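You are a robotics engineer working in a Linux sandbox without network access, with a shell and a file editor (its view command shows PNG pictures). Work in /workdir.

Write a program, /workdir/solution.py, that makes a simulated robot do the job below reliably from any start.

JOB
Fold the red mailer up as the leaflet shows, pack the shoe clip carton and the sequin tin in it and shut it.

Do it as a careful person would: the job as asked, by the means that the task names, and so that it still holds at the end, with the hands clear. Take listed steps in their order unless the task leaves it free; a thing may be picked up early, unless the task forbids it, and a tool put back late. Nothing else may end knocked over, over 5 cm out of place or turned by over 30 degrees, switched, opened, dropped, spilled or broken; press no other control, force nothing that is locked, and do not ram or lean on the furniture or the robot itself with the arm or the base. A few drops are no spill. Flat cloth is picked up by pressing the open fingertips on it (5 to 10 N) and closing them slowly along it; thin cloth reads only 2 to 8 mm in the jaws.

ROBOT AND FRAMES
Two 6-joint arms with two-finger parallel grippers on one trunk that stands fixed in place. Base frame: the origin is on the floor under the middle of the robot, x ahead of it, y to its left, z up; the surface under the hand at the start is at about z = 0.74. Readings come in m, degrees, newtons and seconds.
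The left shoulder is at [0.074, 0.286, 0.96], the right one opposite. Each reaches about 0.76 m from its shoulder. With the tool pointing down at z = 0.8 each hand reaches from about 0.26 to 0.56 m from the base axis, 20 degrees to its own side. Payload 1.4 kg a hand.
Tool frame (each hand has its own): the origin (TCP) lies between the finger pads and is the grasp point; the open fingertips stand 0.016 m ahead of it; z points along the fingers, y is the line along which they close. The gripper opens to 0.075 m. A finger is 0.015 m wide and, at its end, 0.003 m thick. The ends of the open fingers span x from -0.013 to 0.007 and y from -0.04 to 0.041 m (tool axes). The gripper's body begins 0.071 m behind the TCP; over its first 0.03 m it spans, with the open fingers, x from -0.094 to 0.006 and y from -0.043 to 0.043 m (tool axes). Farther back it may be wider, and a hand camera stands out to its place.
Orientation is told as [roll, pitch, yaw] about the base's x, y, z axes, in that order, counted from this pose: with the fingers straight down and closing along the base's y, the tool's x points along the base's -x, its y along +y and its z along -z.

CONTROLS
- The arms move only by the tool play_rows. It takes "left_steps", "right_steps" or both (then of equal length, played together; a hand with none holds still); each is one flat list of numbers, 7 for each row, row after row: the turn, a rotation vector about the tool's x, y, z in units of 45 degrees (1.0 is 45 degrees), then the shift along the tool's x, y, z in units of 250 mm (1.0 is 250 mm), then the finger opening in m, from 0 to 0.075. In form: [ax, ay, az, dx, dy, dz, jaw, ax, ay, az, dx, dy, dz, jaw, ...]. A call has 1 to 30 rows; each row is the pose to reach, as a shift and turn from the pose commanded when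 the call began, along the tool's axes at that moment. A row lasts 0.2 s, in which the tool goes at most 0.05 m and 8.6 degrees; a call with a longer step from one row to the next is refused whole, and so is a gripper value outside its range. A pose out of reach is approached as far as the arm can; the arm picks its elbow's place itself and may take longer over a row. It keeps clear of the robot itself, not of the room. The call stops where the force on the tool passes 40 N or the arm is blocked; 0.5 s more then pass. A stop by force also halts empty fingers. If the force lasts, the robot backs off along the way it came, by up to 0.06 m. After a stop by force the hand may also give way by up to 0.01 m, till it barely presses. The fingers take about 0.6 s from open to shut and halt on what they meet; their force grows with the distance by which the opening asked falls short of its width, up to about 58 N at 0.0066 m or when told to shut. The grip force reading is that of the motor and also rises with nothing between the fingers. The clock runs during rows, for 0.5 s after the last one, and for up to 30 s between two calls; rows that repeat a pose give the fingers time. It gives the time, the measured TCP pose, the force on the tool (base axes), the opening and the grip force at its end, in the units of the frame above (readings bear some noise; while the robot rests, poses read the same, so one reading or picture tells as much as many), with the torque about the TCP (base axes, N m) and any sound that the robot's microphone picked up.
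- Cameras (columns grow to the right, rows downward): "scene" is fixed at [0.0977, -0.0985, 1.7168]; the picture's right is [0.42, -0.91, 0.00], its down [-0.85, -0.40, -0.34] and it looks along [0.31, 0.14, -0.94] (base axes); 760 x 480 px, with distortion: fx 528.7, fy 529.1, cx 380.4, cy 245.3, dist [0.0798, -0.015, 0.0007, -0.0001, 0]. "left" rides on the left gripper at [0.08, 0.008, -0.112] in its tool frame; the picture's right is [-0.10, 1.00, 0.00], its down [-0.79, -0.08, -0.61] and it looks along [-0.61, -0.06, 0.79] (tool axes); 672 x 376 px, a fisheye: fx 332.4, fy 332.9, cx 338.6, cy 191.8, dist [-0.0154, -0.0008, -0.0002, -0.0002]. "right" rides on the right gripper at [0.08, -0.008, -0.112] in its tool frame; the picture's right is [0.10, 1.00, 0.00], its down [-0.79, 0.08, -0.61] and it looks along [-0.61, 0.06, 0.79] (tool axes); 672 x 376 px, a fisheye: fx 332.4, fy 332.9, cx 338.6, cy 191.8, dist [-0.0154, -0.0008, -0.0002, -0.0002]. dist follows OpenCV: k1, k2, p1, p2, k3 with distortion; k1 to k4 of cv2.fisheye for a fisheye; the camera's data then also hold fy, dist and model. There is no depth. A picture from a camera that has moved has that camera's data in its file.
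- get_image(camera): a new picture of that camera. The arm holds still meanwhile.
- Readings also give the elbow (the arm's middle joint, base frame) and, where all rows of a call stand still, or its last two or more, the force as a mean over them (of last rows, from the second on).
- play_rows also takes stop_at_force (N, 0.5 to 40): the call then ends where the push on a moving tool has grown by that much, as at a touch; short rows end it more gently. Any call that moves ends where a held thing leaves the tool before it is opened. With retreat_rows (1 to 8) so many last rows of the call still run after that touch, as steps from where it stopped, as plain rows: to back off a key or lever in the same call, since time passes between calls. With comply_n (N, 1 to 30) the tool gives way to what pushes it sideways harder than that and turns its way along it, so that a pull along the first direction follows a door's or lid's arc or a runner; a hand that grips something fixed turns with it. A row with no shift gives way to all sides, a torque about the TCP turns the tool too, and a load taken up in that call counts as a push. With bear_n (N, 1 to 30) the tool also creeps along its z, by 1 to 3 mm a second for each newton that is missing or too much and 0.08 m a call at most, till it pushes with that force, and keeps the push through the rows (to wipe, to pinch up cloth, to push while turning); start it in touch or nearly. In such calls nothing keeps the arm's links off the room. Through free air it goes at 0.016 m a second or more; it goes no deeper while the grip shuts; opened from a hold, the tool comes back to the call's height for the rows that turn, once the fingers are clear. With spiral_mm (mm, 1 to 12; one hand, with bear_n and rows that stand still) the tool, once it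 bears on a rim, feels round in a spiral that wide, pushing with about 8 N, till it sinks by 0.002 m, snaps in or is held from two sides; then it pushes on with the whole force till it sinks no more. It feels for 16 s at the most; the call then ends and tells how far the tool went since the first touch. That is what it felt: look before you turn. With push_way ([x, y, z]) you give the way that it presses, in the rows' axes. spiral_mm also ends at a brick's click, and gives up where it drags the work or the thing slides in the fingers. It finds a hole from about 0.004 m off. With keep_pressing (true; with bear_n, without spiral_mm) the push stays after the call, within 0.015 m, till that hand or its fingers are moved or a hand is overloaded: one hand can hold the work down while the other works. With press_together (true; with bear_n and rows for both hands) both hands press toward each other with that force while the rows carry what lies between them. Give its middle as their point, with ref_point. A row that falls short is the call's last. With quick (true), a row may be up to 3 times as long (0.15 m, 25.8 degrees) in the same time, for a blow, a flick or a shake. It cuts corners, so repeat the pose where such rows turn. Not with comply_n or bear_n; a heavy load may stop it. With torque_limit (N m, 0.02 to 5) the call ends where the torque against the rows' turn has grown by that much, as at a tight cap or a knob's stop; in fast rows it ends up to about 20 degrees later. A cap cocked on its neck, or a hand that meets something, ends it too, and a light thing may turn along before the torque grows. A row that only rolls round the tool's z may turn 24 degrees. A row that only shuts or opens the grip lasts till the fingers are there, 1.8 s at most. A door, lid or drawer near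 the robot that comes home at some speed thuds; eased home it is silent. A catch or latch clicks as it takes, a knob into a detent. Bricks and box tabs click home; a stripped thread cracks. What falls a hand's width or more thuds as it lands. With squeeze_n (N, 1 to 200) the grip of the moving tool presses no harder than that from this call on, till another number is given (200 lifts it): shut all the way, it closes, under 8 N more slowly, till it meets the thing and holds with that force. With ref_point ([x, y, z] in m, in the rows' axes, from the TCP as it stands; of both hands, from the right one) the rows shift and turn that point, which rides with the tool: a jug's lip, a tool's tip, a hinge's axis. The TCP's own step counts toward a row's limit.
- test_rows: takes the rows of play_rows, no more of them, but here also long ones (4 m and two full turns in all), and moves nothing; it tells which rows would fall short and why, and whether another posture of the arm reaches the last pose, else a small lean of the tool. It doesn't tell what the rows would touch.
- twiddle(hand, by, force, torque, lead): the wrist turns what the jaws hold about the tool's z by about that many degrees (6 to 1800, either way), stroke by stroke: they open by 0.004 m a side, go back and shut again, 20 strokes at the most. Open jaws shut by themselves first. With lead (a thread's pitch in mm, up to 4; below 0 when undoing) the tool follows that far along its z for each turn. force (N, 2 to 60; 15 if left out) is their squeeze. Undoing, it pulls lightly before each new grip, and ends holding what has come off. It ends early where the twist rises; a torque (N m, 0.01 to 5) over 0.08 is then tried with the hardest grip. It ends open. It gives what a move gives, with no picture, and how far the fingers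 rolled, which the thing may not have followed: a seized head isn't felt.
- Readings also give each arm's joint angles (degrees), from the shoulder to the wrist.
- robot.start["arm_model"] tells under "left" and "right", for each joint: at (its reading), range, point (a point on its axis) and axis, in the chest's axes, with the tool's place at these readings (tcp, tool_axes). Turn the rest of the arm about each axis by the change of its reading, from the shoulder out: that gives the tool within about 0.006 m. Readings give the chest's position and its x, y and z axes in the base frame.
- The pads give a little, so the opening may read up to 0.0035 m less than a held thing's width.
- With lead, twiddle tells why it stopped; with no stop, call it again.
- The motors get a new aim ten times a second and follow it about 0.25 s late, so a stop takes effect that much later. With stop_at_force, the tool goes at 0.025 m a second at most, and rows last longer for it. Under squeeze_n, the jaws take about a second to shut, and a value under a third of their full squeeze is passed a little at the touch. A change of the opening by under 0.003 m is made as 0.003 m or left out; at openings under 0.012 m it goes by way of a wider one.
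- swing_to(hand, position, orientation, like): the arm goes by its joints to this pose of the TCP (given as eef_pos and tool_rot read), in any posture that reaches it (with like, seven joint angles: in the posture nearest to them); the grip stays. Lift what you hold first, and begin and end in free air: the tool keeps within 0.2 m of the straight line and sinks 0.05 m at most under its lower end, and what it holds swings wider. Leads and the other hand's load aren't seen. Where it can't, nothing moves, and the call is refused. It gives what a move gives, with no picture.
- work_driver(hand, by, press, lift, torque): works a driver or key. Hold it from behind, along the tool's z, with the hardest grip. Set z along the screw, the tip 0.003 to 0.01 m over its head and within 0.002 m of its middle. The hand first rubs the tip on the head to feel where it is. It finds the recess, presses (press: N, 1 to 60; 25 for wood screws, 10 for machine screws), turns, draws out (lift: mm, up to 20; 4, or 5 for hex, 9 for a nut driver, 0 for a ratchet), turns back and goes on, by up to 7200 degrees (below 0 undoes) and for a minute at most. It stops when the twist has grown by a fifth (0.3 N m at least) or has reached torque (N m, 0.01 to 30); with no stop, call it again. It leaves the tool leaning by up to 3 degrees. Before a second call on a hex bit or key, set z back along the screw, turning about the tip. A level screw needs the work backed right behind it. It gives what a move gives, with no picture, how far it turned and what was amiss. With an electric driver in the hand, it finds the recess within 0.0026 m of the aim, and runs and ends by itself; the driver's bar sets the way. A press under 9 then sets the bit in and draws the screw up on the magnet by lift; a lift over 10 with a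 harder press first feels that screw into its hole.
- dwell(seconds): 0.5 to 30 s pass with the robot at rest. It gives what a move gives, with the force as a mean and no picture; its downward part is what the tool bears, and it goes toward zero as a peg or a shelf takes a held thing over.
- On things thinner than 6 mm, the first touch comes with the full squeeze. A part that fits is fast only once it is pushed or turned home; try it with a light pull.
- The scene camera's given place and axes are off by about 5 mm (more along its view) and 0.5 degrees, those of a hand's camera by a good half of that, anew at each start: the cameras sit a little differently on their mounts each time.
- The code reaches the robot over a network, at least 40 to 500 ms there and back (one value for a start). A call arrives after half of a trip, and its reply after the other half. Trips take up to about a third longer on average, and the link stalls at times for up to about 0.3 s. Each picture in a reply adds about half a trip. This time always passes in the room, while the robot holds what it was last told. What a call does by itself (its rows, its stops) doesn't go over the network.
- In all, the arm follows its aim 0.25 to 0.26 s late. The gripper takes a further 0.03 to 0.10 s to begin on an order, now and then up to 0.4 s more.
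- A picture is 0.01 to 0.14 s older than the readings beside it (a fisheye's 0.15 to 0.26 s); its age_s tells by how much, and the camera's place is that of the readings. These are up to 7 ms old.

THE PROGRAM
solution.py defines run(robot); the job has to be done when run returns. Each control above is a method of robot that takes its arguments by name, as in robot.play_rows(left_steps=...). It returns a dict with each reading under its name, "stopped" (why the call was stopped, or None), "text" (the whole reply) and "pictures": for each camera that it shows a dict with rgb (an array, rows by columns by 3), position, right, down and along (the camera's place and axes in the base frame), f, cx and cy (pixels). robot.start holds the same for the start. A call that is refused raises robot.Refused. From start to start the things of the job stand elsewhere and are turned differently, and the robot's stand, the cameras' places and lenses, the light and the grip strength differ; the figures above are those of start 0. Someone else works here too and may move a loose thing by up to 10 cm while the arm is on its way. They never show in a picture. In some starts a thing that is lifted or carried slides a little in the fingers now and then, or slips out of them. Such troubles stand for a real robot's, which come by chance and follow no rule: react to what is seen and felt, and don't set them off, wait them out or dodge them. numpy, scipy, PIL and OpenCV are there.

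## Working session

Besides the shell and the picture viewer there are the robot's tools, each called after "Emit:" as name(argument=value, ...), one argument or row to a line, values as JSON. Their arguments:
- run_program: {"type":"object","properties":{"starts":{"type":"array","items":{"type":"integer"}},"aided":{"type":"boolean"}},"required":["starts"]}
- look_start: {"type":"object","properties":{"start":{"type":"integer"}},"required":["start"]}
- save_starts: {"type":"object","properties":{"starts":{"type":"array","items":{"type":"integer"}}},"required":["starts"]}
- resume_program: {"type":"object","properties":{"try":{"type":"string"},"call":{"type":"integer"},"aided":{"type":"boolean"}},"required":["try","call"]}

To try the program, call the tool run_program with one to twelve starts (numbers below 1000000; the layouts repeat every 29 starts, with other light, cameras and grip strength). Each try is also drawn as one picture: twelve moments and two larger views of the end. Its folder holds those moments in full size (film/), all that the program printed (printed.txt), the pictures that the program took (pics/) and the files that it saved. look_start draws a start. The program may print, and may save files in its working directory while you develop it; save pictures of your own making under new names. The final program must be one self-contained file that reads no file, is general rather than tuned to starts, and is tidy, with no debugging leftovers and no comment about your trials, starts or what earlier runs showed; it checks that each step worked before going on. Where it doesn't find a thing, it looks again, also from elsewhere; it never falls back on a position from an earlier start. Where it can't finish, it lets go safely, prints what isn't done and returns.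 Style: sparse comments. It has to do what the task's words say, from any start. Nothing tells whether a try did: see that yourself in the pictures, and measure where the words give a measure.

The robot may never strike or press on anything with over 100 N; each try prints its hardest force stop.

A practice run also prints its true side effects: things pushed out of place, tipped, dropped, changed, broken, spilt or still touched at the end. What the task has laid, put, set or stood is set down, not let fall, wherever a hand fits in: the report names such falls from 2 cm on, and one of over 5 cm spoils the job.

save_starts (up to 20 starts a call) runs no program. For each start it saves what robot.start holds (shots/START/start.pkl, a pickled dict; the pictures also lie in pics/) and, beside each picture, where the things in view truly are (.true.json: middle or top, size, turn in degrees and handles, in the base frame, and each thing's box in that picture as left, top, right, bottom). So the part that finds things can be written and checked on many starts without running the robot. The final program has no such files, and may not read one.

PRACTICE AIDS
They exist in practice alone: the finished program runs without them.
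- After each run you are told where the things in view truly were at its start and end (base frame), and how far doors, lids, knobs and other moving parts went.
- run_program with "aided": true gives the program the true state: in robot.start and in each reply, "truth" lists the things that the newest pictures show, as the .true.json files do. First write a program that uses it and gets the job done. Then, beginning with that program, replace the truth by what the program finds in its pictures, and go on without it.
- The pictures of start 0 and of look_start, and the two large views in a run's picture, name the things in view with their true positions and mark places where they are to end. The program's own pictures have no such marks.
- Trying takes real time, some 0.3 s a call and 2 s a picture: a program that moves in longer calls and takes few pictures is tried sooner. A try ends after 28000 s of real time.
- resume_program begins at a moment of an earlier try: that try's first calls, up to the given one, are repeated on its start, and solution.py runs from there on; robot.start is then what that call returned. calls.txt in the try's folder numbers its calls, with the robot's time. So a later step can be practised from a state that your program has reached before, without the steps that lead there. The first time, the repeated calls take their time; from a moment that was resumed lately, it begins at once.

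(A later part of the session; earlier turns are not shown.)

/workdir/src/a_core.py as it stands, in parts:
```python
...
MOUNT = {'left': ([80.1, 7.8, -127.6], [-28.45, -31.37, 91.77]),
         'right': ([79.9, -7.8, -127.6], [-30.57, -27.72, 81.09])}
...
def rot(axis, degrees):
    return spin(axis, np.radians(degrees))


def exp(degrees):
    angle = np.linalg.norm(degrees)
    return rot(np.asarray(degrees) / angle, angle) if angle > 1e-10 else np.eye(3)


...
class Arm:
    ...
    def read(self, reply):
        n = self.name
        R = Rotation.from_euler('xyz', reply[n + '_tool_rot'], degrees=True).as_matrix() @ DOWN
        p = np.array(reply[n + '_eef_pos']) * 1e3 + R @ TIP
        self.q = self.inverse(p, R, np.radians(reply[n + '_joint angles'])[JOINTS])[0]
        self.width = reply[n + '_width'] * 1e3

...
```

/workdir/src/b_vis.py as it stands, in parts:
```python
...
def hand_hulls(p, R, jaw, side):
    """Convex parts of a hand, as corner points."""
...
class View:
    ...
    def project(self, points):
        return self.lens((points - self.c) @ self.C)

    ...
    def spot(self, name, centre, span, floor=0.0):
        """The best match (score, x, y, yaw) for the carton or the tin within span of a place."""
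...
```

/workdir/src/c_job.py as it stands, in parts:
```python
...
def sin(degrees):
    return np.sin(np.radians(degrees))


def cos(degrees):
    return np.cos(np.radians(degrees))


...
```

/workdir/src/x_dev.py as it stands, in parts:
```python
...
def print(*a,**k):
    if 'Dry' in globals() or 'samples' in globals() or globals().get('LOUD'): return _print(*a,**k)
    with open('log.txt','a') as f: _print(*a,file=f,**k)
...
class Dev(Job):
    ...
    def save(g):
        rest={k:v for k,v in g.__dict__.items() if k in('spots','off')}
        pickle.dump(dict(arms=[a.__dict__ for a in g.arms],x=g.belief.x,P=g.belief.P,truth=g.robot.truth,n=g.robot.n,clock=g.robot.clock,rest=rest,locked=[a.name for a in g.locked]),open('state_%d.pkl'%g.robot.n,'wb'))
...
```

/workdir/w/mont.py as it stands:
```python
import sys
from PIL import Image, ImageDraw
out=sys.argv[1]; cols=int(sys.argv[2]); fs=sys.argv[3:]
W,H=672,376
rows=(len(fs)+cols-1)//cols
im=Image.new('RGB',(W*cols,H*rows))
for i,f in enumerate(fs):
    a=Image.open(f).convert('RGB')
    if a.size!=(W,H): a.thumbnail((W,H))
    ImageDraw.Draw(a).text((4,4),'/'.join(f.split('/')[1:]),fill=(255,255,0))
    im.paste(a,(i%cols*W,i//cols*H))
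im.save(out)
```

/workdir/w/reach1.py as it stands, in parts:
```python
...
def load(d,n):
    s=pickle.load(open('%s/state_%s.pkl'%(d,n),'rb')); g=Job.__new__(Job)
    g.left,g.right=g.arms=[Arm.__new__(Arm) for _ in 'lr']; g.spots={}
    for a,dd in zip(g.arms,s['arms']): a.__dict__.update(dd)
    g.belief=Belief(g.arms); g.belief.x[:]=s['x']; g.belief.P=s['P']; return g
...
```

View /workdir/runs/104_start127/film.png

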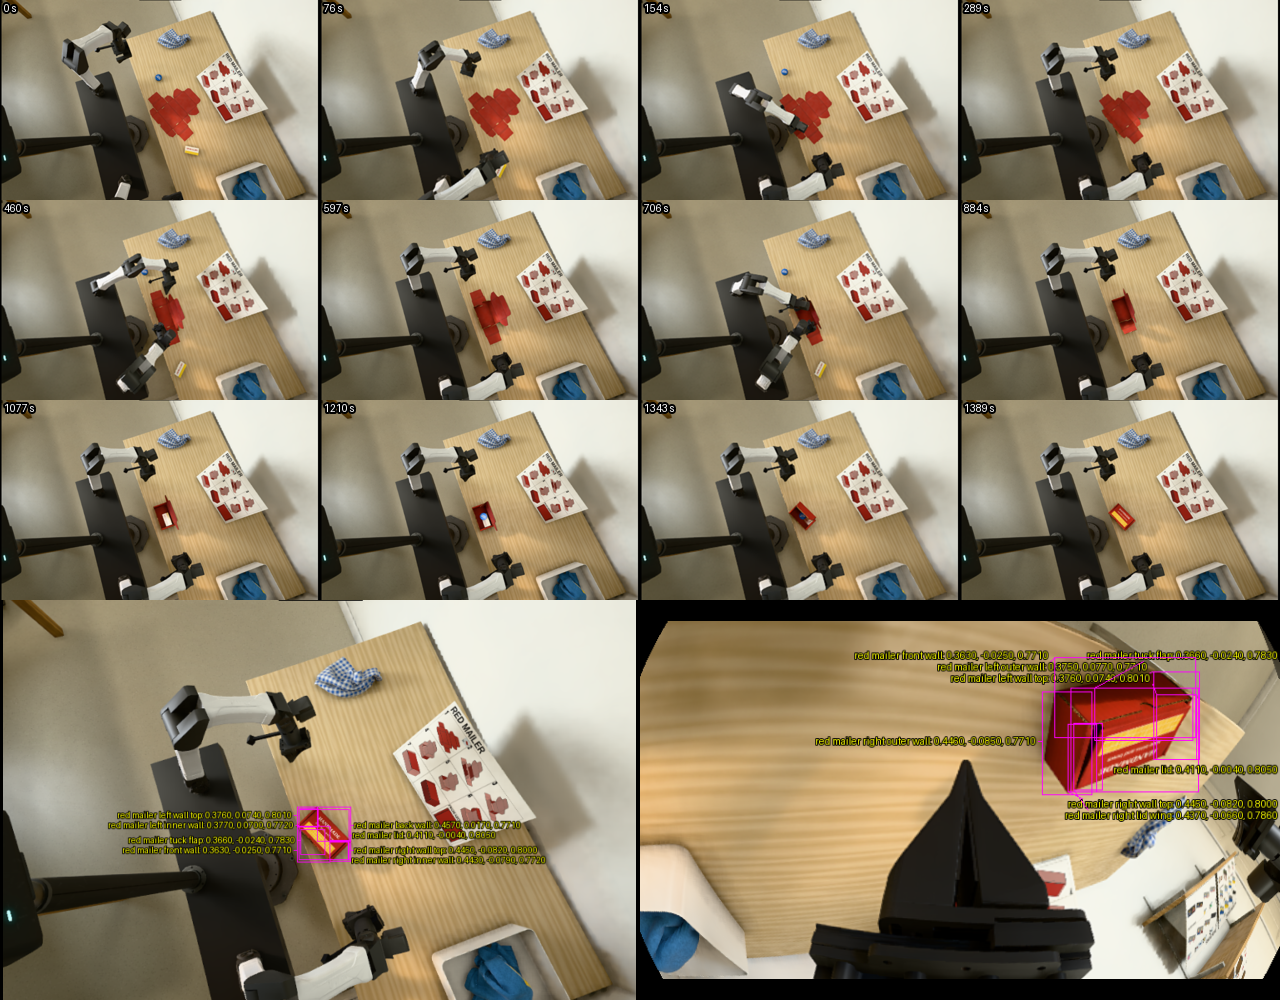

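```bash
cd /workdir && sed -n 1,129p src/a_core.py | grep -n "def \|^[A-Z]* =" | head -50; grep -n "def spot" -A62 src/b_vis.py; grep -n "class View" -A32 src/b_vis.py; grep -n "ITEMS" -A4 src/b_vis.py | head -20; cat runs/104_start127/pics/609_right.json
```

```text
13:TABLE = 740.0
14:DOWN = np.diag([-1.0, 1.0, -1.0])
15:TIP = np.array([0.0, 0.0, 16.0])
16:OPEN = 75.0
17:JOINTS = [0, 1, 3, 4, 5, 6]
18:STIFFNESS = np.array([80e3, 80e3, 80e3, 10e3, 10e3, 10e3])
19:LAG = np.array([0, 0, 0, 0.4, 0.4, 0.4])
20:SLACK = np.radians([[0.38, 1.2, 0.72, 0.77, 0.85, 0.65], [0.38, 1.7, 0.9, 0.82, 1.15, 0.67]])
21:PLAY = np.radians([0.16, 0.12, 0, 0, 0.1, 0.04])
22:FLEX = np.radians([0, 0.07, 0, 0.33, 0.2, 0]) / 1e3
23:MOUNT = {'left': ([80.1, 7.8, -127.6], [-28.45, -31.37, 91.77]),
25:HOME = np.radians([30, 40, 90, 40, 80, 0])
28:def make_balls():
42:BALLS = make_balls()
49:def spin(axis, angle):
58:def rot(axis, degrees):
62:def exp(degrees):
67:def log(R):
75:def wrap(degrees):
79:def stance(yaw=0.0, lean=0.0, toward=0.0):
85:def aimed(way, across):
98:    def __init__(self, start, name):
119:    def read(self, reply):
126:    def forward(self, q):
187:    def spot(self, name, centre, span, floor=0.0):
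188-        """The best match (score, x, y, yaw) for the carton or the tin within span of a place."""
189-        x, y = np.meshgrid(*(c + np.arange(-s - 80, s + 81, 2.0) for c, s in zip(centre, span * np.ones(2))), indexing='ij')
190-        uv = self.project(np.dstack([x, y, 0 * x + TABLE + floor + (9 if name == 'tin' else 14)])).astype(np.float32)
191-        r, g, b = np.moveaxis(cv2.remap(self.colour, uv, None, cv2.INTER_LINEAR), -1, 0)
192-        seen = (cv2.remap(self.covered, uv, None, cv2.INTER_LINEAR, borderValue=1) == 0) & (np.maximum(r, b) > 3.4)
193-        wood = seen & (r - b > 0.2) & (r - g < 0.45)
194-        if wood.sum() < 300:
195-            return 0, *centre[:2], 0
196-        blur, weight = partial(cv2.blur, ksize=(201, 201)), np.float32(wood + 0.02)
197-        warm, gold, bright = (f - blur(np.where(wood, f, np.median(f[wood])) * weight) / blur(weight) for f in (r - b, g - b, g))
198-        pale, blue, yellow, lit = (np.clip(f, 0, 1) * seen for f in (
199-            np.minimum(-gold / 0.1 - 0.5, 3 - (r - g) / 0.2), -warm / 0.3 - 1.8, gold / 0.2, 2 + bright / 0.25))
200-        slope = np.hypot(x - self.c[0], y - self.c[1]) / (self.c[2] - TABLE)
201-        u, v = np.mgrid[-76:77:2, -76:77:2]
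202-
203-        def mean(image, region):
204-            return cv2.matchTemplate(np.float32(image), np.float32(region / region.sum()), cv2.TM_CCORR)
205-
206-        def match(yaw):
207-            a, c = np.tensordot(rot(Z, -yaw)[:2, :2], [u, v], 1)
208-            if name == 'tin':
209-                out = np.hypot(a, c) - 27
210-                score = mean(blue, out < 0) - mean(np.maximum(pale, blue) + 0.3 * ~seen, (out > 9) & (out < 25))
211-            else:
212-                out = np.maximum(abs(a) - 47.5, abs(c) - 24)
213-                band, ends = (out < 0) & (c < -10), (abs(abs(a) - 63.5) < 8.5) & (abs(c - 7) < 17)
214-                score = (mean(pale * lit - 3 * blue, (out < 0) & ~band) * (0.55 + 0.5 * mean(yellow, band))
215-                         - 0.3 * mean(pale, band) - 0.4 * mean(pale, ends)
216-                         - mean(0.6 * pale + 0.3 * yellow + 0.1 * ~seen, (out > 0) & (out < 20)))
217-            score = score - 0.15 * (slope[38:-38, 38:-38] - 2).clip(0)
218-            i, j = np.add(np.unravel_index(score.argmax(), score.shape), 38)
219-            return score.max(), x[i, j], y[i, j], yaw
220-
221-        if name == 'tin':
222-            return match(0)
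223-        rough = max(map(match, range(0, 360, 15)))[3]
224-        return max(map(match, rough + np.arange(-10, 11, 2.5)))
225-
226-    def edges(self, poses, names):
227-        """The visible edge points of the red faces, with their pixels and outward pixel normals."""
228-        P, N, T, owner, cut, edge_on = [], [], [], [], [], []
229-        for name in names:
230-            panel, (R, t) = PANELS[name], poses[name]
231-            facing = (self.c - t - R @ panel.outline.mean(0)) @ R[:, 2]
232-            P.append((panel.rim + np.sign(facing) * CARD / 2 * Z) @ R.T + t)
233-            N.append(panel.rim_normals @ R.T)
234-            T.append(np.cross(R[:, 2], N[-1]))
235-            owner += [list(PANELS).index(name)] * len(panel.rim)
236-            cut.append(panel.cut)
237-            edge_on += [abs(facing) < 8] * len(panel.rim)
238-        P, N, T, cut, owner = *map(np.concatenate, (P, N, T, cut)), np.array(owner)
239-        uv = self.project(P)
240-        n = (self.project(P + T) - uv)[:, ::-1] * [1, -1]
241-        n /= np.linalg.norm(n, axis=1)[:, None] + 1e-9
242-        n *= np.sign(((self.project(P + N) - uv) * n).sum(1))[:, None]
243-        ray = P - self.c
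244-        far = np.linalg.norm(ray, axis=1)
245-        across = np.cross(T, ray / far[:, None])
246-        across *= np.sign((across * N).sum(1))[:, None]
247-        hidden = self.depth(P - across, poses) < far - 3
248-        backed = np.isfinite(self.depth(P + 2.5 * across, poses))
249-        pale = cut & (-(N * ray).sum(1) / far * CARD * self.data['f'] / far > 1.5)
87:class View:
88-    APEX = np.array([[6.0, -39.6, -0.2], [6.0, 39.6, -0.2]])
89-
90-    def __init__(self, picture, arm=None):
91-        self.data, self.arm, self.rgb = picture, arm, picture['rgb']
92-        if arm:
93-            self.q, self.width = arm.q - PLAY * arm.lead, arm.width
94-        self.given = np.array(picture['position']) * 1e3, Rotation.from_matrix(
95-            np.array([picture['right'], picture['down'], picture['along']]).T).as_matrix()
96-        image = self.rgb.astype(np.float32) + 6
97-        self.redness = np.clip(3 * (0.72 - image[..., 1] / image[..., 0]), 0, 1)
98-        self.colour = np.log(image)
99-        self.light = self.colour[..., 0].copy()
100-        wooden = (image[..., 0] > 1.25 * image[..., 2]) & (image[..., 0] > 70)
101-        self.evidence = np.where(self.redness > 0.6, 1, np.where(wooden, -1, -0.3)).astype(np.float32)
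102-
103-    def camera(self, errors):
104-        if self.arm:
105-            return self.arm.camera(*self.arm.pose(self.q, errors), errors)
106-        return self.given[0] + errors[:3], exp(errors[3:]) @ self.given[1]
107-
108-    def lens(self, q):
109-        d = self.data
110-        k = d['dist']
111-        if d['model'] == 'fisheye':
112-            r = np.hypot(q[..., 0], q[..., 1]) + 1e-12
113-            t = np.arctan2(r, q[..., 2])
114-            t2 = t * t
115-            s = t * (1 + t2 * (k[0] + t2 * (k[1] + t2 * (k[2] + t2 * k[3])))) / r
116-            x, y = q[..., 0] * s, q[..., 1] * s
117-        else:
118-            z = np.maximum(q[..., 2], 1.0)
119-            a, b = q[..., 0] / z, q[..., 1] / z
{"position": [0.4182, -0.1282, 0.9247], "right": [-0.9433, -0.0994, -0.3165], "down": [-0.3299, 0.3827, 0.863], "along": [0.0353, 0.9185, -0.3938], "f": 332.4, "cx": 338.6, "cy": 191.8, "fy": 332.9, "dist": [-0.0154, -0.0008, -0.0002, -0.0002], "model": "fisheye", "age_s": 0.219}
```

```bash
cd /workdir && cat > w/items2.py <<'E'
import sys,pickle,glob,numpy as np
np.set_printoptions(precision=0,suppress=True)
for d in sorted(glob.glob('runs/10[23]_start*')):
    try: S=pickle.load(open(d+'/shots.pkl','rb'))
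    except Exception as e: continue
    sh=[s for s in S if s['where'] in('pack','pack_items','inspect') and 'red mailer' in s['truth']]
    pk=[s for s in S if s['where']=='pack']
    if not pk: continue
    s=pk[-1]; T=s['truth']; m=T['red mailer']; c=np.array(m['centre'])*1e3; yaw=np.radians(m['yaw']+90)
    B=np.array([[np.cos(yaw),np.sin(yaw),0],[-np.sin(yaw),np.cos(yaw),0],[0,0,1]])
    o=d[5:]
    for k,t in T.items():
        if k.endswith(('carton','tin')): o+=' %s %s yaw%.0f size%s'%(k[-6:],B@(np.array(t['centre'])*1e3-c),((t.get('yaw') or 0)-m['yaw']+90)%180-90,np.array(t['size'])*1e3)
    print(o,[x['name'] for x in pk])
E
python w/items2.py
```

```text
103_start29 carton [15. -9. 10.] yaw-1 size[95. 48. 17.] in tin [12.  5. 27.] yaw36 size[53. 53. 17.] ['right', 'left']
103_start30 carton [13. -3. 10.] yaw0 size[95. 48. 17.] in tin [11.  5. 27.] yaw-13 size[53. 53. 17.] ['right', 'left']
103_start31 carton [11. -4. 10.] yaw1 size[95. 48. 17.] in tin [10.  4. 27.] yaw-4 size[53. 53. 17.] ['right', 'left']
103_start32 carton [13. -6. 10.] yaw1 size[95. 48. 17.] in tin [ 8.  4. 27.] yaw5 size[53. 53. 17.] ['right', 'left']
103_start33 carton [13. -8. 10.] yaw-1 size[95. 48. 17.] in tin [13.  7. 27.] yaw40 size[53. 53. 17.] ['right', 'left']
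103_start34 carton [ 9.  3. 10.] yaw-1 size[95. 48. 17.] in tin [11.  6. 27.] yaw25 size[53. 53. 17.] ['right', 'left']
103_start36 carton [13. -4. 10.] yaw0 size[95. 48. 17.] in tin [ 9.  5. 27.] yaw-19 size[53. 53. 17.] ['right', 'left']
103_start37 carton [13. -5. 10.] yaw-1 size[95. 48. 17.] in tin [ 9.  5. 27.] yaw-14 size[53. 53. 17.] ['right', 'left']
103_start41 carton [ 13. -10.  10.] yaw0 size[95. 48. 17.] in tin [10.  4. 27.] yaw4 size[53. 53. 17.] ['right', 'left']
103_start45 carton [13. -3. 10.] yaw0 size[95. 48. 17.] in tin [10.  8. 27.] yaw30 size[53. 53. 17.] ['right', 'left']
103_start50 carton [12. -6. 10.] yaw0 size[95. 48. 17.] in tin [10.  4. 27.] yaw10 size[53. 53. 17.] ['right', 'left']
103_start55 carton [12. -5. 10.] yaw0 size[95. 48. 17.] in tin [ 9.  5. 27.] yaw-27 size[53. 53. 17.] ['right', 'left']
```

```bash
cd /workdir && grep -h "pack spot" runs/10[23]_start*/log.txt | grep carton; grep -h "take spot" runs/103_start*/log.txt | grep carton; python - <<'E'
import json,numpy as np,glob
# where is the carton in the scene picture right after packing, relative to the box (rough)
E
d=runs/104_start125/pics; ls $d | grep png | tr '\n' ' '; cat runs/104_start125/printed.txt; cat runs/104_start125/calls.txt | head -80 | tr '\n' ';'
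```

```text
#536 pack spot r carton 0.46 [450 17 270] err[5 30 1]
#524 pack spot r carton 0.22 [441 16 90] err[-1 23 1]
#550 pack spot r carton 0.41 [421 8 270] err[-21 19 0]
#566 pack spot r carton 0.41 [445 20 90] err[-1 18 0]
#563 pack spot r carton 0.51 [446 16 270] err[-3 29 1]
#580 pack spot r carton 0.78 [456 2 90] err[11 -2 1]
#604 pack spot r carton 0.43 [442 6 270] err[1 9 0]
#561 pack spot r carton 0.72 [447 -4 90] err[2 6 1]
#559 pack spot r carton 0.38 [440 20 90] err[-8 33 1]
#535 pack spot r carton 0.36 [444 14 270] err[-1 16 -1]
#560 pack spot r carton 0.49 [443 14 270] err[-7 15 1]
#570 pack spot r carton 0.40 [443 0 270] err[-2 9 0]
#25 take spot r carton 0.48 [350 -358 165] err[6 -7 0]
#520 take spot r carton 0.84 [414 -379 220] err[11 4 0]
#25 take spot r carton 0.61 [414 -322 68] err[2 4 0]
#510 take spot r carton 0.86 [412 -383 40] err[5 5 0]
#25 take spot r carton 0.80 [518 -404 -5] err[1 0 -2]
#535 take spot r carton 0.74 [406 -381 40] err[-2 6 -1]
#25 take spot r carton 0.71 [460 -218 52] err[-3 2 0]
#546 take spot r carton 0.87 [410 -389 40] err[1 -3 0]
#25 take spot r carton 0.79 [546 -402 228] err[-2 3 0]
#39 take spot r carton 0.75 [396 -367 218] err[-1 2 -2]
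#547 take spot r carton 0.59 [444 -449 220] err[14 16 0]
#549 take spot r carton 0.84 [430 -457 220] err[0 8 0]
#25 take spot r carton 0.75 [484 -412 128] err[3 -1 -2]
#564 take spot r carton 0.73 [406 -387 222] err[1 -4 2]
#25 take spot r carton 0.63 [520 -292 50] err[15 -10 -1]
#44 take spot r carton 0.59 [522 -294 50] err[14 -10 -1]
#61 take spot r carton 0.50 [514 -287 230] err[5 0 0]
#63 take spot r carton 0.68 [514 -285 230] err[5 2 0]
#587 take spot r carton 0.84 [408 -393 220] err[6 -4 0]
#546 take spot r carton 0.69 [424 -360 110] err[0 5 0]
#26 take spot r carton 0.79 [478 -506 222] err[-4 -1 0]
#544 take spot r carton 0.82 [412 -418 40] err[2 9 0]
#25 take spot r carton 0.74 [432 -330 158] err[-1 0 0]
#520 take spot r carton 0.82 [412 -385 220] err[0 3 -1]
#25 take spot r carton 0.74 [504 -304 218] err[3 0 2]
#545 take spot r carton 0.86 [408 -387 220] err[1 -3 0]
#25 take spot r carton 0.83 [512 -444 210] err[2 3 0]
#556 take spot r carton 0.78 [410 -385 220] err[0 4 0]
000_left.png 000_right.png 000_scene.png 004_scene.png 005_left.png 006_right.png 008_left.png 009_right.png 012_left.png 013_right.png 016_left.png 017_right.png 020_left.png 021_right.png 022_scene.png 027_left.png 028_right.png 031_right.png 052_right.png 055_right.png 074_left.png 075_right.png 079_left.png 080_right.png 084_left.png 085_right.png 089_left.png 090_right.png 093_right.png 097_left.png 098_right.png 102_left.png 103_right.png 107_left.png 108_right.png 112_left.png 113_right.png 115_right.png 131_left.png 132_right.png 136_left.png 137_right.png 141_left.png 142_right.png 144_right.png 148_left.png 149_right.png 152_left.png 153_right.png 156_right.png 159_left.png 160_right.png 162_right.png 166_left.png 167_right.png 170_left.png 172_right.png 175_left.png 176_right.png 180_left.png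 181_right.png 183_right.png 187_left.png 188_right.png 191_left.png 192_right.png 196_left.png 197_right.png 199_right.png 204_left.png 205_right.png 209_left.png 210_right.png 213_left.png 214_right.png 217_right.png 220_left.png 221_right.png 224_left.png 225_right.png 228_right.png 231_left.png 232_right.png 234_right.png 238_left.png 239_right.png 242_left.png 243_right.png 247_left.png 248_right.png 251_left.png 252_right.png 254_right.png 257_left.png 258_right.png 262_left.png 263_right.png 266_left.png 267_right.png 269_right.png Backing off: the carton is not between the fingers.
Backing off: the carton is not between the fingers.
Backing off: the carton is not where it seemed to be.
Backing off: the carton is not where it seemed to be.
Stopped: the carton cannot be set aside. Not done: laying the blank out; raising the front and back walls; turning the ears in; folding the side walls; packing the carton and the tin; bending the wings and the tuck flap; shutting the lid.
1 0.9 s swing_to;2 1.8 s swing_to;3 3.8 s play_rows;4 4.0 s get_image;5 4.4 s get_image;6 4.7 s get_image;7 8.6 s play_rows;8 8.8 s get_image;9 9.2 s get_image;10 13.4 s play_rows;11 13.7 s get_image;12 14.0 s get_image;13 18.2 s play_rows;14 18.5 s get_image;15 18.8 s get_image;16 23.5 s play_rows;17 23.8 s get_image;18 24.1 s get_image;19 25.3 s get_image;20 31.1 s play_rows;21 36.7 s play_rows;22 36.9 s get_image;23 37.8 s get_image;24 42.1 s play_rows;25 42.3 s get_image;26 44.1 s play_rows;27 45.0 s play_rows;28 46.7 s play_rows;29 47.9 s play_rows;30 48.8 s play_rows;31 49.7 s play_rows;32 51.9 s play_rows;33 53.1 s dwell;34 54.3 s dwell;35 56.5 s play_rows;36 58.2 s play_rows;37 59.4 s play_rows;38 60.4 s play_rows;39 61.5 s play_rows;40 63.3 s play_rows;41 65.4 s play_rows;42 65.6 s get_image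;43 68.5 s play_rows;44 68.7 s get_image;45 70.7 s play_rows;46 72.4 s play_rows;47 73.6 s play_rows;48 74.8 s play_rows;49 76.0 s play_rows;50 77.9 s play_rows;51 79.2 s dwell;52 80.4 s dwell;53 81.6 s dwell;54 82.6 s swing_to;55 85.6 s play_rows;56 86.5 s swing_to;57 87.9 s play_rows;58 91.0 s play_rows;59 91.2 s get_image;60 92.0 s get_image;61 96.1 s play_rows;62 99.9 s play_rows;63 100.1 s get_image;64 101.0 s get_image;65 105.5 s play_rows;66 109.3 s play_rows;67 109.5 s get_image;68 110.4 s get_image;69 116.2 s play_rows;70 120.8 s play_rows;71 121.0 s get_image;72 122.0 s get_image;73 126.6 s play_rows;74 126.8 s get_image;75 130.6 s play_rows;76 134.2 s play_rows;77 134.4 s get_image;78 135.2 s get_image;79 139.4 s play_rows;80 143.2 s play_rows;
```

```bash
cd /workdir && d=runs/104_start125/pics; python w/mont.py w/m1.png 3 $d/028_right.png $d/031_right.png $d/052_right.png $d/055_right.png $d/075_right.png $d/093_right.png; for i in 031 052 055; do cat $d/${i}_right.json; echo; done; sed -n 20,100p runs/103_start36/log.txt | cut -c1-150 | head -40
```

```text
{"position": [0.3353, -0.3779, 0.926], "right": [-0.4578, 0.888, 0.044], "down": [0.7612, 0.3658, 0.5355], "along": [0.4595, 0.2786, -0.8434], "f": 332.4, "cx": 338.6, "cy": 191.8, "fy": 332.9, "dist": [-0.0154, -0.0008, -0.0002, -0.0002], "model": "fisheye", "age_s": 0.244}
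{"position": [0.3648, -0.4387, 0.9295], "right": [-0.714, 0.6978, 0.0578], "down": [0.6032, 0.571, 0.5568], "along": [0.3555, 0.4324, -0.8286], "f": 332.4, "cx": 338.6, "cy": 191.8, "fy": 332.9, "dist": [-0.0154, -0.0008, -0.0002, -0.0002], "model": "fisheye", "age_s": 0.222}
{"position": [0.2975, -0.3301, 0.9265], "right": [-0.4971, 0.8664, 0.0459], "down": [0.7392, 0.3952, 0.5454], "along": [0.4544, 0.3051, -0.8369], "f": 332.4, "cx": 338.6, "cy": 191.8, "fy": 332.9, "dist": [-0.0154, -0.0008, -0.0002, -0.0002], "model": "fisheye", "age_s": 0.216}
#50 take r[131 352 4]e[1 0 13] |  
#51 take r[131 352 4]e[-8 -6 11] w46.0 |  
#59 set_down spot r carton 0.50 [492 -309 230] err[-17 -22 0]
#61 take spot r carton 0.50 [514 -287 230] err[5 0 0]
#63 take spot r carton 0.68 [514 -285 230] err[5 2 0]
#76 set_down spot r carton 0.72 [404 -387 218] err[2 2 -2]
#79 find spot l tin 0.85 [480 312 0] err[4 -1 0]
#80 find spot r tin 0.59 [478 308 0] err[2 -5 0]
#82 take spot l tin 0.79 [480 310 0] err[4 -3 0]
#93 set_down spot l tin 0.82 [404 387 0] err[2 -2 0]
#98 inspect see0.94 t1  off[2.8 0.6 0.4]  |  
#102 drag see0.85 t1  off[2.7 0.5 0.3]  |  
#104 drag l[-18 87 3]e[-1 -1 2] r[18 146 3]e[1 -3 2] |  box[394 40 5 0] 
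#105 drag l[-36 53 3]e[4 3 2] r[36 172 3]e[-1 -3 2] |  box[395 18 10 0] 
#107 drag l[-36 53 3]e[2 0 2] r[36 172 3]e[0 -1 2] |  box[395 16 10 0] 
#113 inspect see0.96 t1  off[ 1.5 -4.4  0.4]  |  
#117 drag see0.89 t1  off[ 1.3 -4.2  0.3]  |  
#119 drag l[-18 106 3]e[6 1 2] r[9 128 3]e[-4 -4 3] |  box[395 12 13 0] 
#120 drag l[-18 106 3]e[4 -1 1] r[9 128 3]e[-3 -3 3] |  box[395 10 13 0] 
#122 drag l[-18 106 43]e[1 -3 0] r[9 128 43]e[2 -2 2] |  box[395 9 15 0] 
#127 inspect see0.95 t1  off[ 0.7 -5.1 -0.2]  |  
#140 calibrated [([ 0.2,  0.8, -1.1,  0.9,  0.6,  3.5]), ([ 0.2,  0.3, -1. ,  0.3,  0.5,  0.6])]  off[ 0.6 -4.9 -0.3]  |  
== #142 t218 raising the front and back walls
#145 prise see0.83 t0  off[-0.4 -5.3 -0.2]  |  
#148 prise l[-78 40 2]e[-4 -1 2] w54.6 | fr2 
#149 prise l[-81 40 6]e[-2 -1 1] w54.6 | fr9 
#150 prise l[-80 40 10]e[-1 -1 1] w54.6 | fr16 
#151 prise l[-75 40 19]e[-1 1 2] w54.5 | fr38 
#153 prise l[-67 40 52]e[1 -2 -3] | fr16 
#158 inspect see0.98 t1  off[ 0.8 -4.1 -0.2]  |  
#162 lift_front see0.79 t1  off[ 0.1 -3.9 -0.1]  |  
#167 lift_front r[-79 45 27]e[-2 1 0] | fr21 
#168 lift_front r[-72 45 38]e[5 -1 5] | fr43 
#169 lift_front r[-60 45 51]e[-1 -1 -2] | fr52 
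#170 lift_front r[-44 47 57]e[-3 -4 0] | fr68 
#171 lift_front r[-33 52 57]e[2 -6 5] | fr89 
#172 lift_front r[-26 54 56]e[8 -3 8] | fr104 
#173 lift_front r[-65 45 46]e[-1 -2 0] | fr52 
#180 inspect see0.97 t1  off[ 0.3 -5.1  0.1]  |  
#183 prise see0.89 t0  off[-0.2 -3.8 -0. ]  |  
```

View /workdir/w/m1.png

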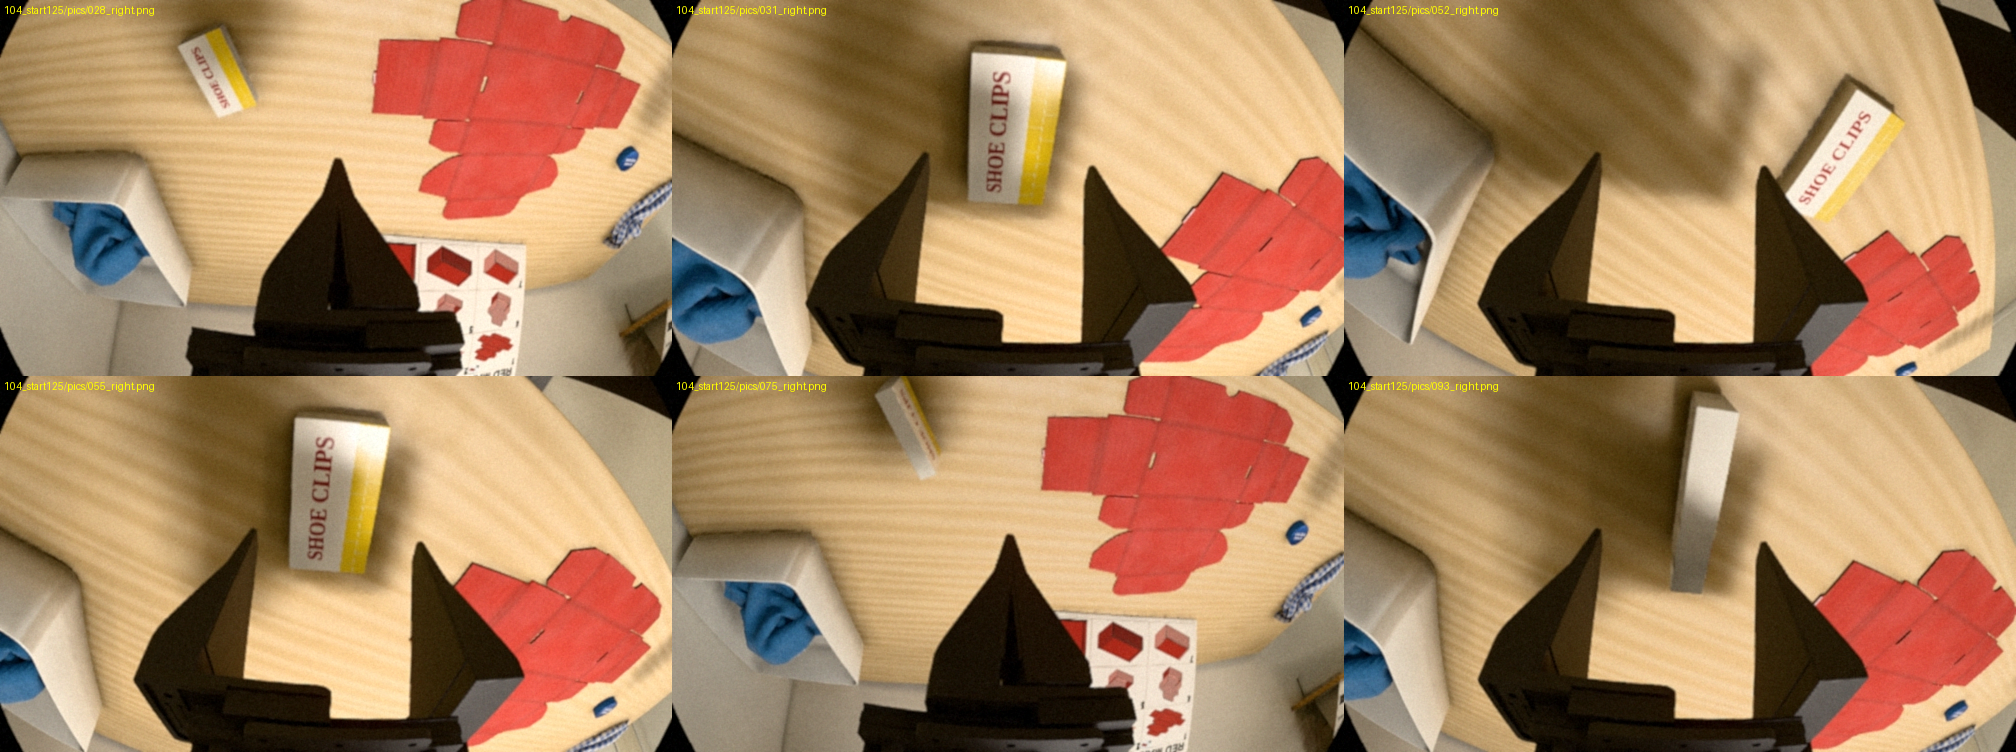

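```bash
cd /workdir && sed -n 120,186p src/b_vis.py; grep -n "def prepare" -A14 src/b_vis.py; ls -t w/*.py | grep -i "spot\|item\|cart" | head; sed -n 1,22p runs/103_start36/log.txt | cut -c1-150
```

```text
            r2 = np.minimum(a * a + b * b, 2.0)
            s = 1 + r2 * (k[0] + r2 * (k[1] + r2 * k[4]))
            x = a * s + 2 * k[2] * a * b + k[3] * (r2 + 2 * a * a)
            y = b * s + k[2] * (r2 + 2 * b * b) + 2 * k[3] * a * b
        return np.stack([d['f'] * x + d['cx'], d['fy'] * y + d['cy']], -1)

    def project(self, points):
        return self.lens((points - self.c) @ self.C)

    def apexes(self, errors):
        c, C = self.arm.camera(np.zeros(3), np.eye(3), errors)
        return self.lens((self.APEX - c) @ C)

    def fingertips(self):
        """Pixels of the two open fingertips, or None."""
        if not self.arm or self.width < OPEN - 1:
            return None
        found = []
        for x, y in np.round(self.apexes(np.zeros(23))).astype(int):
            patch = cv2.resize(self.rgb[y - 28:y + 32, x - 28:x + 28].max(2).astype(np.float32),
                               None, fx=4, fy=4, interpolation=cv2.INTER_CUBIC)
            dark, light = np.percentile(patch[-40:], 8), np.percentile(patch[:60], 25)
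            labels = cv2.connectedComponents((patch < (dark + light) / 2).astype(np.uint8))[1]
            ys, xs = np.nonzero(labels == np.bincount(labels[-1], minlength=2)[1:].argmax() + 1)
            if light - dark < 40 or not len(ys):
                return None
            span = xs[ys == ys.min() + 8]
            if ys.min() < 4 or not 0 < len(span) < 50:
                return None
            found.append([x - 28.5 + (span.mean() + 0.5) / 4, y - 28.5 + ys.min() / 4])
        return np.array(found)

    def screen(self, arms):
        """Mark the pixels that the robot's own parts cover."""
        self.covered = np.zeros(self.light.shape, np.uint8)
        ball = np.array([(x, y, z) for x in (-30, 30) for y in (-30, 30) for z in (-30, 30)])
        for arm in arms:
            p, R = arm.pose()
            hulls = hand_hulls(p, R, arm.width, arm.side)
            joints = arm.forward(arm.q)[3]
            if arm is self.arm:
                hulls = hulls[:1] + hulls[3:]
            else:
                hulls += [np.r_[a + ball, b + ball] for a, b in zip(joints[1:5], joints[2:])]
            for hull in hulls:
                hull = ((hull[:, None] + hull) / 2).reshape(-1, 3)
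                hull = hull[(hull - self.c) @ self.C[:, 2] > 10]
                if len(hull):
                    cv2.fillConvexPoly(self.covered, cv2.convexHull(self.project(hull).astype(np.int32)), 1)
        self.covered = cv2.dilate(self.covered, np.ones((9, 9), np.uint8)).astype(np.float32)
        self.evidence *= 1 - self.covered

    def overlap(self, poses):
        """How many square millimetres of the mailer's outline fall on red, less those that do not."""
        contours = [PANELS[name].contour @ R.T + t for name, (R, t) in poses.items()]
        pixels = (8 * self.project(np.concatenate(contours))).astype(np.int32)
        mask = np.zeros(self.light.shape, np.uint8)
        for polygon in np.split(pixels, np.cumsum([len(c) for c in contours])[:-1]):
            cv2.fillPoly(mask, [polygon], 1, shift=3)
        return cv2.mean(self.evidence, mask)[0] * cv2.countNonZero(mask) * self.grain ** 2

    def support(self, poses, names):
        """How many millimetres of these panels' edges are found, less some for those that are not."""
        _, uv, n, _, clear = self.edges(poses, names)
        found = self.contrast(uv, n, clear, np.arange(-2.5, 3)).max(1, initial=0)
        return 4 * ((np.minimum(2 * found, 1) - 0.4) * np.where(clear, 1, 0.4)).sum()

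334:    def prepare(self, view):
335-        view.c, view.C = view.camera(self.x[self.part(view.arm)])
336-        view.screen(self.arms)
337-        view.grain = np.linalg.norm(view.c - [*self.place[:2], TABLE + 30]) / view.data['f']
338-
339-    def search(self, views, doubtful=(), reach=16):
340-        """The place and the angles that best explain the red areas, from a wide search."""
341-        prior = np.r_[self.place, self.angles]
342-        for view in views:
343-            view.c, view.C = view.camera(self.x[self.part(view.arm)])
344-
345-        def worth(x, names=()):
346-            poses = unfold(x[:3], x[3:])
347-            away = np.log1p(((x - prior) / 8) ** 2).sum()
348-            return sum(v.overlap(poses) + (8 * v.support(poses, names) if names else 0) for v in views) - 150 * away
w/items2.py
== #0 t0 laying the blank out
#3 survey l[-60 240 200]e[1 -1 1] r[-60 240 200]e[0 -2 1] |  box[392 59 -1 0] 
#19 calibrated [([ 0.2, -0.4, -0.5,  0.9,  0.8,  3.2]), ([-0.1,  0.1, -0.5,  0. ,  0.5,  0.4])]  off[3.2 0.4 0.3]  |  
#22 find spot l carton 0.74 [508 -284 230] err[3 -2 -1]
#23 find spot r carton 0.88 [510 -284 230] err[5 -2 -1]
#25 take spot r carton 0.63 [520 -292 50] err[15 -10 -1]
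#29 take r[129 350 4]e[-1 0 13] |  
#30 take r[129 350 4]e[-1 0 13] |  
#31 take r[129 350 4]e[-1 0 13] |  
#32 take r[129 350 4]e[-1 0 13] |  
#33 take r[129 350 4]e[-8 -5 12] w44.9 |  
#35 DEMAND take: the carton is not between the fingers 
Backing off: the carton is not between the fingers.
#41 find spot l carton 0.74 [510 -288 230] err[2 -4 -1]
#42 find spot r carton 0.80 [510 -290 230] err[2 -6 -1]
#44 take spot r carton 0.59 [522 -294 50] err[14 -10 -1]
#47 take r[131 352 4]e[1 0 14] |  
#48 take r[131 352 4]e[1 0 13] |  
#49 take r[131 352 4]e[1 0 13] |  
#50 take r[131 352 4]e[1 0 13] |  
#51 take r[131 352 4]e[-8 -6 11] w46.0 |  
#59 set_down spot r carton 0.50 [492 -309 230] err[-17 -22 0]
```

```bash
cd /workdir && cat > w/sp1.py <<'E'
import sys,json,glob,pickle,numpy as np
from PIL import Image
exec(''.join(open('src/%s.py'%n).read() for n in('a_core','b_vis','c_job')))
def view(path):
    d=json.load(open(path[:-4]+'.json')); d['rgb']=np.array(Image.open(path).convert('RGB'))
    v=View(d); v.c,v.C=v.given
    v.covered=np.zeros(v.light.shape,np.float32); return v
def ortho(v,c,z=757,n=110):
    x,y=np.meshgrid(c[0]-np.arange(-n,n,.5),c[1]-np.arange(-n,n,.5),indexing='ij')
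    uv=v.project(np.dstack([x,y,0*x+z])).astype(np.float32)
    return cv2.remap(v.rgb,uv,None,cv2.INTER_LINEAR)
if __name__=='__main__':
    ims=[]
    for p,c in [('runs/104_start125/pics/031_right.png',(394,-338)),('runs/104_start125/pics/055_right.png',(360,-300)),('runs/103_start36/pics/%s'%[f.split('/')[-1] for f in sorted(glob.glob('runs/103_start36/pics/*right.png'))][7],(505,-282))]:
        v=view(p); r=v.spot('carton',c,130); print(p,np.round(r,2))
        im=ortho(v,r[1:3],754).copy()
        P=np.array([[a,b] for a,b in((47.5,24),(47.5,-24),(-47.5,-24),(-47.5,24))])@rot(Z,r[3])[:2,:2].T
        cv2.polylines(im,[np.int32(220-2*P[:,::-1])],True,(0,255,0)); ims.append(im)
    Image.fromarray(np.hstack(ims)).save('w/m1.png')
E
python w/sp1.py
```

```text
runs/104_start125/pics/031_right.png [   0.59  510.   -346.     15.  ]
runs/104_start125/pics/055_right.png [   0.57  474.   -288.     15.  ]
runs/103_start36/pics/030_right.png [ 4.30e-01  6.17e+02 -2.24e+02  4.00e+01]
```

View /workdir/w/m1.png

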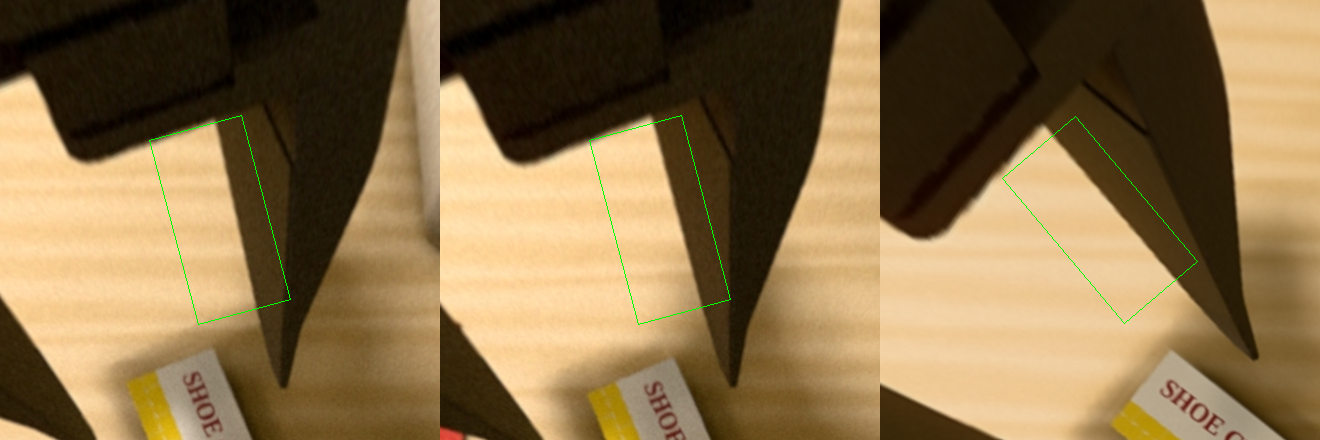

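```bash
cd /workdir && python - <<'E'
s=open('w/sp1.py').read()
s=s.replace("v.covered=np.zeros(v.light.shape,np.float32); return v","""v.covered=np.zeros(v.light.shape,np.uint8)
    name=path[:-4].split('_')[-1]
    if name!='scene':
        place,turn=MOUNT[name]; R=v.C@exp(turn).T; p=v.c-R@place
        hulls=hand_hulls(p,R,jaw,1 if name=='left' else -1)
        for hull in hulls[:1]+hulls[3:]:
            hull=((hull[:,None]+hull)/2).reshape(-1,3); hull=hull[(hull-v.c)@v.C[:,2]>10]
            if len(hull): cv2.fillConvexPoly(v.covered,cv2.convexHull(v.project(hull).astype(np.int32)),1)
    v.covered=cv2.dilate(v.covered,np.ones((9,9),np.uint8)).astype(np.float32)
    return v""").replace("def view(path):","def view(path,jaw=75):")
open('w/sp1.py','w').write(s)
E
python w/sp1.py
```

```text
runs/104_start125/pics/031_right.png [   0.49  400.   -352.     22.5 ]
runs/104_start125/pics/055_right.png [   0.54  358.   -306.     25.  ]
runs/103_start36/pics/030_right.png [   0.6  515.  -292.    50. ]
```

View /workdir/w/m1.png

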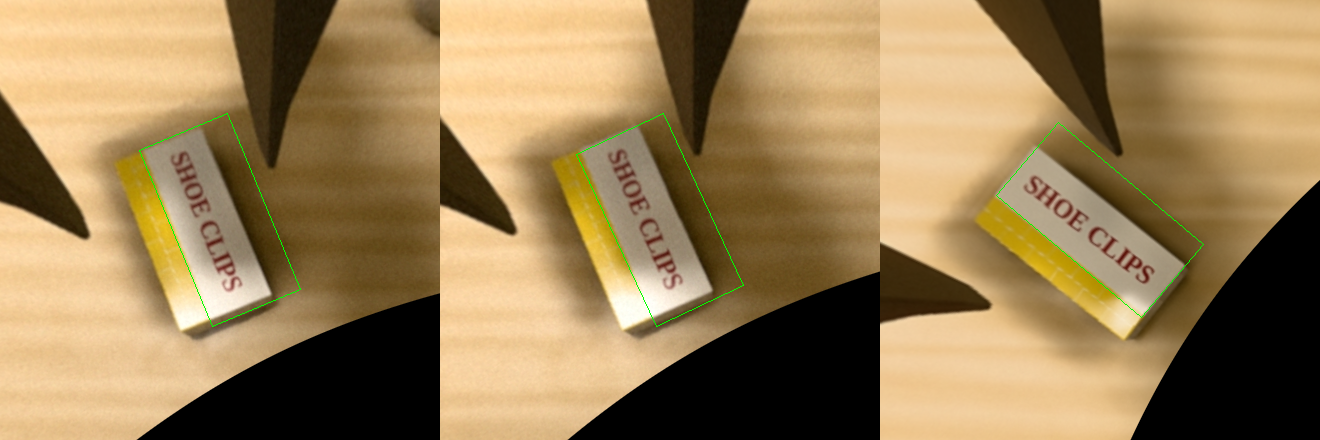

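```bash
cd /workdir && for s in 29 31 30; do echo "--- $s"; grep -E "steady|roll_side|pinch_side|click_side|lock_side|stand_side" -A0 runs/103_start$s/log.txt | cut -c1-170 | awk '/click_side/{c++} c<2' | head -48; done
```

```text
--- 29
#338 steady r[43 89 47]e[1 -1 0] w2.4 | rbe89 box[434 -10 2 0] 
#342 roll_side l[-13 152 68]e[-1 -3 2] | lo58 
#343 roll_side l[-12 125 76]e[-1 -2 1] | lbe81 lo72 lt3 li18 
#344 roll_side l[-12 94 78]e[-2 0 -1] | lbe89 lo89 rbe91 
#345 roll_side l[-12 78 74]e[-3 2 -2] | lfe108 lbe96 lo93 lt14 li33 box[431 -11 4 0] 
#346 roll_side l[-13 73 68]e[-2 1 -2] | lt36 li37 
#347 roll_side l[-15 69 59]e[-1 1 -2] | lfe105 lbe98 lt58 
#348 roll_side l[-17 70 49]e[-3 -2 -5] | lfe90 lbe88 lo86 lt70 li53 
#349 roll_side r[25 85 39]e[2 1 2] w2.4 | ba89 lt67 li58 
#350 roll_side l[-18 74 36]e[-5 -3 -5] | lbe89 lo88 lt79 li66 
#351 roll_side l[-18 82 25]e[-5 -4 -4] | lt76 li95 
#352 pinch_side l[-17 83 21]e[-3 -4 0] | lt74 
#353 pinch_side l[-17 83 21]e[-3 -1 0] | lo90 lt69 li111 box[433 -11 3 0] 
--
#357 pinch_side l[-17 85 21]e[-4 -1 0] w9.6 | lt73 li107 
#358 pinch_side l[-17 86 21]e[-3 -2 0] w11.8 | lt75 li105 
#359 pinch_side l[-17 87 21]e[-2 -5 0] w14.2 |  box[435 -13 3 0] 
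#360 pinch_side l[-17 89 21]e[-2 -5 0] w17.3 | lt78 li103 
#362 pinch_side l[-17 91 21]e[-1 -7 -1] w22.8 |  box[436 -15 3 0] 
#363 pinch_side l[-17 91 21]e[2 0 8] | lt74 li105 box[437 -13 1 0] 
#364 pinch_side l[-37 83 72]e[2 -3 2] |  box[435 -10 1 0] 
--
#386 click_side l[-4 81 62]e[0 -2 2] | ba83 
--- 31
#361 steady r[43 89 47]e[0 1 0] w2.2 | rbe89 box[445 -7 1 0] 
#365 roll_side l[-13 150 69]e[0 -3 1] | lo58 
#366 roll_side l[-12 125 76]e[-2 -2 0] | lo71 rbe91 
#367 roll_side l[-12 95 78]e[-2 0 -1] | lbe88 lo86 lt4 li22 box[443 -9 3 0] 
#368 roll_side l[-12 78 74]e[-1 1 -1] | lfe106 lbe96 lo93 lt11 li33 rbe93 box[441 -10 4 0] 
#369 roll_side l[-13 73 68]e[0 1 0] | lt27 li42 
#370 roll_side l[-15 69 59]e[1 0 -1] | lfe104 lt51 li46 
#371 roll_side l[-17 70 49]e[-2 -2 -4] | lfe89 lbe88 lo86 lt68 li57 
#372 roll_side r[25 85 39]e[0 3 -1] w2.2 | ba89 lt65 li61 
#373 roll_side l[-18 74 36]e[-3 -3 -5] | lbe89 lo88 lt79 li69 
#374 roll_side l[-18 82 25]e[-3 -3 -2] w9.5 | lo90 lt68 li111 
#375 pinch_side l[-17 83 21]e[-2 -5 -1] | li101 box[443 -10 3 0] 
#376 pinch_side l[-17 83 21]e[-2 -2 -2] | li112 
--
#380 pinch_side l[-17 85 21]e[-2 -3 0] w9.2 | lt71 li110 
#381 pinch_side l[-17 86 21]e[0 -4 0] w11.2 | lt72 li108 
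#382 pinch_side l[-17 87 21]e[1 -7 0] w13.4 | lt74 li106 box[446 -13 2 0] 
#383 pinch_side l[-17 89 21]e[2 -11 -1] w16.0 | lt77 li103 box[447 -17 2 0] 
#384 pinch_side l[-17 90 21]e[2 -11 -1] w19.0 |  
#385 pinch_side l[-17 91 21]e[2 -11 -1] w22.4 | lt79 li101 
#386 pinch_side l[-17 91 21]e[4 1 10] | lt74 li105 box[447 -10 0 0] 
#387 pinch_side l[-37 83 72]e[1 -1 0] |  box[446 -7 0 0] 
--
#407 click_side l[-4 81 62]e[-1 -1 2] | ba82 lt78 li102 
--- 30
#334 steady r[43 90 47]e[0 2 0] w2.3 | rbe89 box[440 -10 3 0] 
#338 roll_side l[-13 153 68]e[-2 -3 2] | lo56 
#339 roll_side l[-12 126 76]e[-2 -2 0] | lo70 lt3 li19 rbe91 
#340 roll_side l[-12 95 78]e[-1 0 0] | lfe88 lbe87 lo84 rbe93 box[436 -13 6 1] 
#341 roll_side l[-12 78 74]e[-2 1 -1] | lfe105 lbe96 lo93 lt11 li29 box[434 -14 7 1] 
#342 roll_side l[-13 73 68]e[-1 0 0] | lfe107 lt29 li37 
#343 roll_side l[-15 69 59]e[0 0 -1] | lfe103 lbe97 lt54 li42 
#344 roll_side l[-17 70 49]e[-2 -3 -3] | lfe89 lbe90 lo88 lt70 li54 
#345 roll_side r[25 85 39]e[-1 2 -2] w2.3 | lo86 li61 
#346 roll_side l[-18 74 36]e[-4 -5 -4] | ba89 lo88 lt76 li74 
#347 roll_side l[-18 82 25]e[-3 -8 -4] | li96 
#348 pinch_side l[-17 83 21]e[-1 -7 0] | lt73 rbe91 box[438 -11 4 0] 
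#349 pinch_side l[-17 83 21]e[-1 -5 0] | lo90 lt70 li110 
--
#353 pinch_side l[-17 85 21]e[-1 -5 0] w9.4 | lt75 li106 
#354 pinch_side l[-17 86 21]e[-1 -6 0] w11.1 | lt79 li102 
#355 pinch_side l[-17 87 21]e[-1 -6 0] w13.8 | fr82 lt80 li100 heard: click
#356 pinch_side l[-17 89 21]e[1 -8 -1] w16.6 | lt82 li98 box[439 -13 3 0] 
#357 pinch_side l[-17 89 21]e[0 3 5] | fr88 lt79 li100 box[438 -7 2 0] 
--
#379 click_side l[-4 81 62]e[0 -2 0] | lt87 li92 
```

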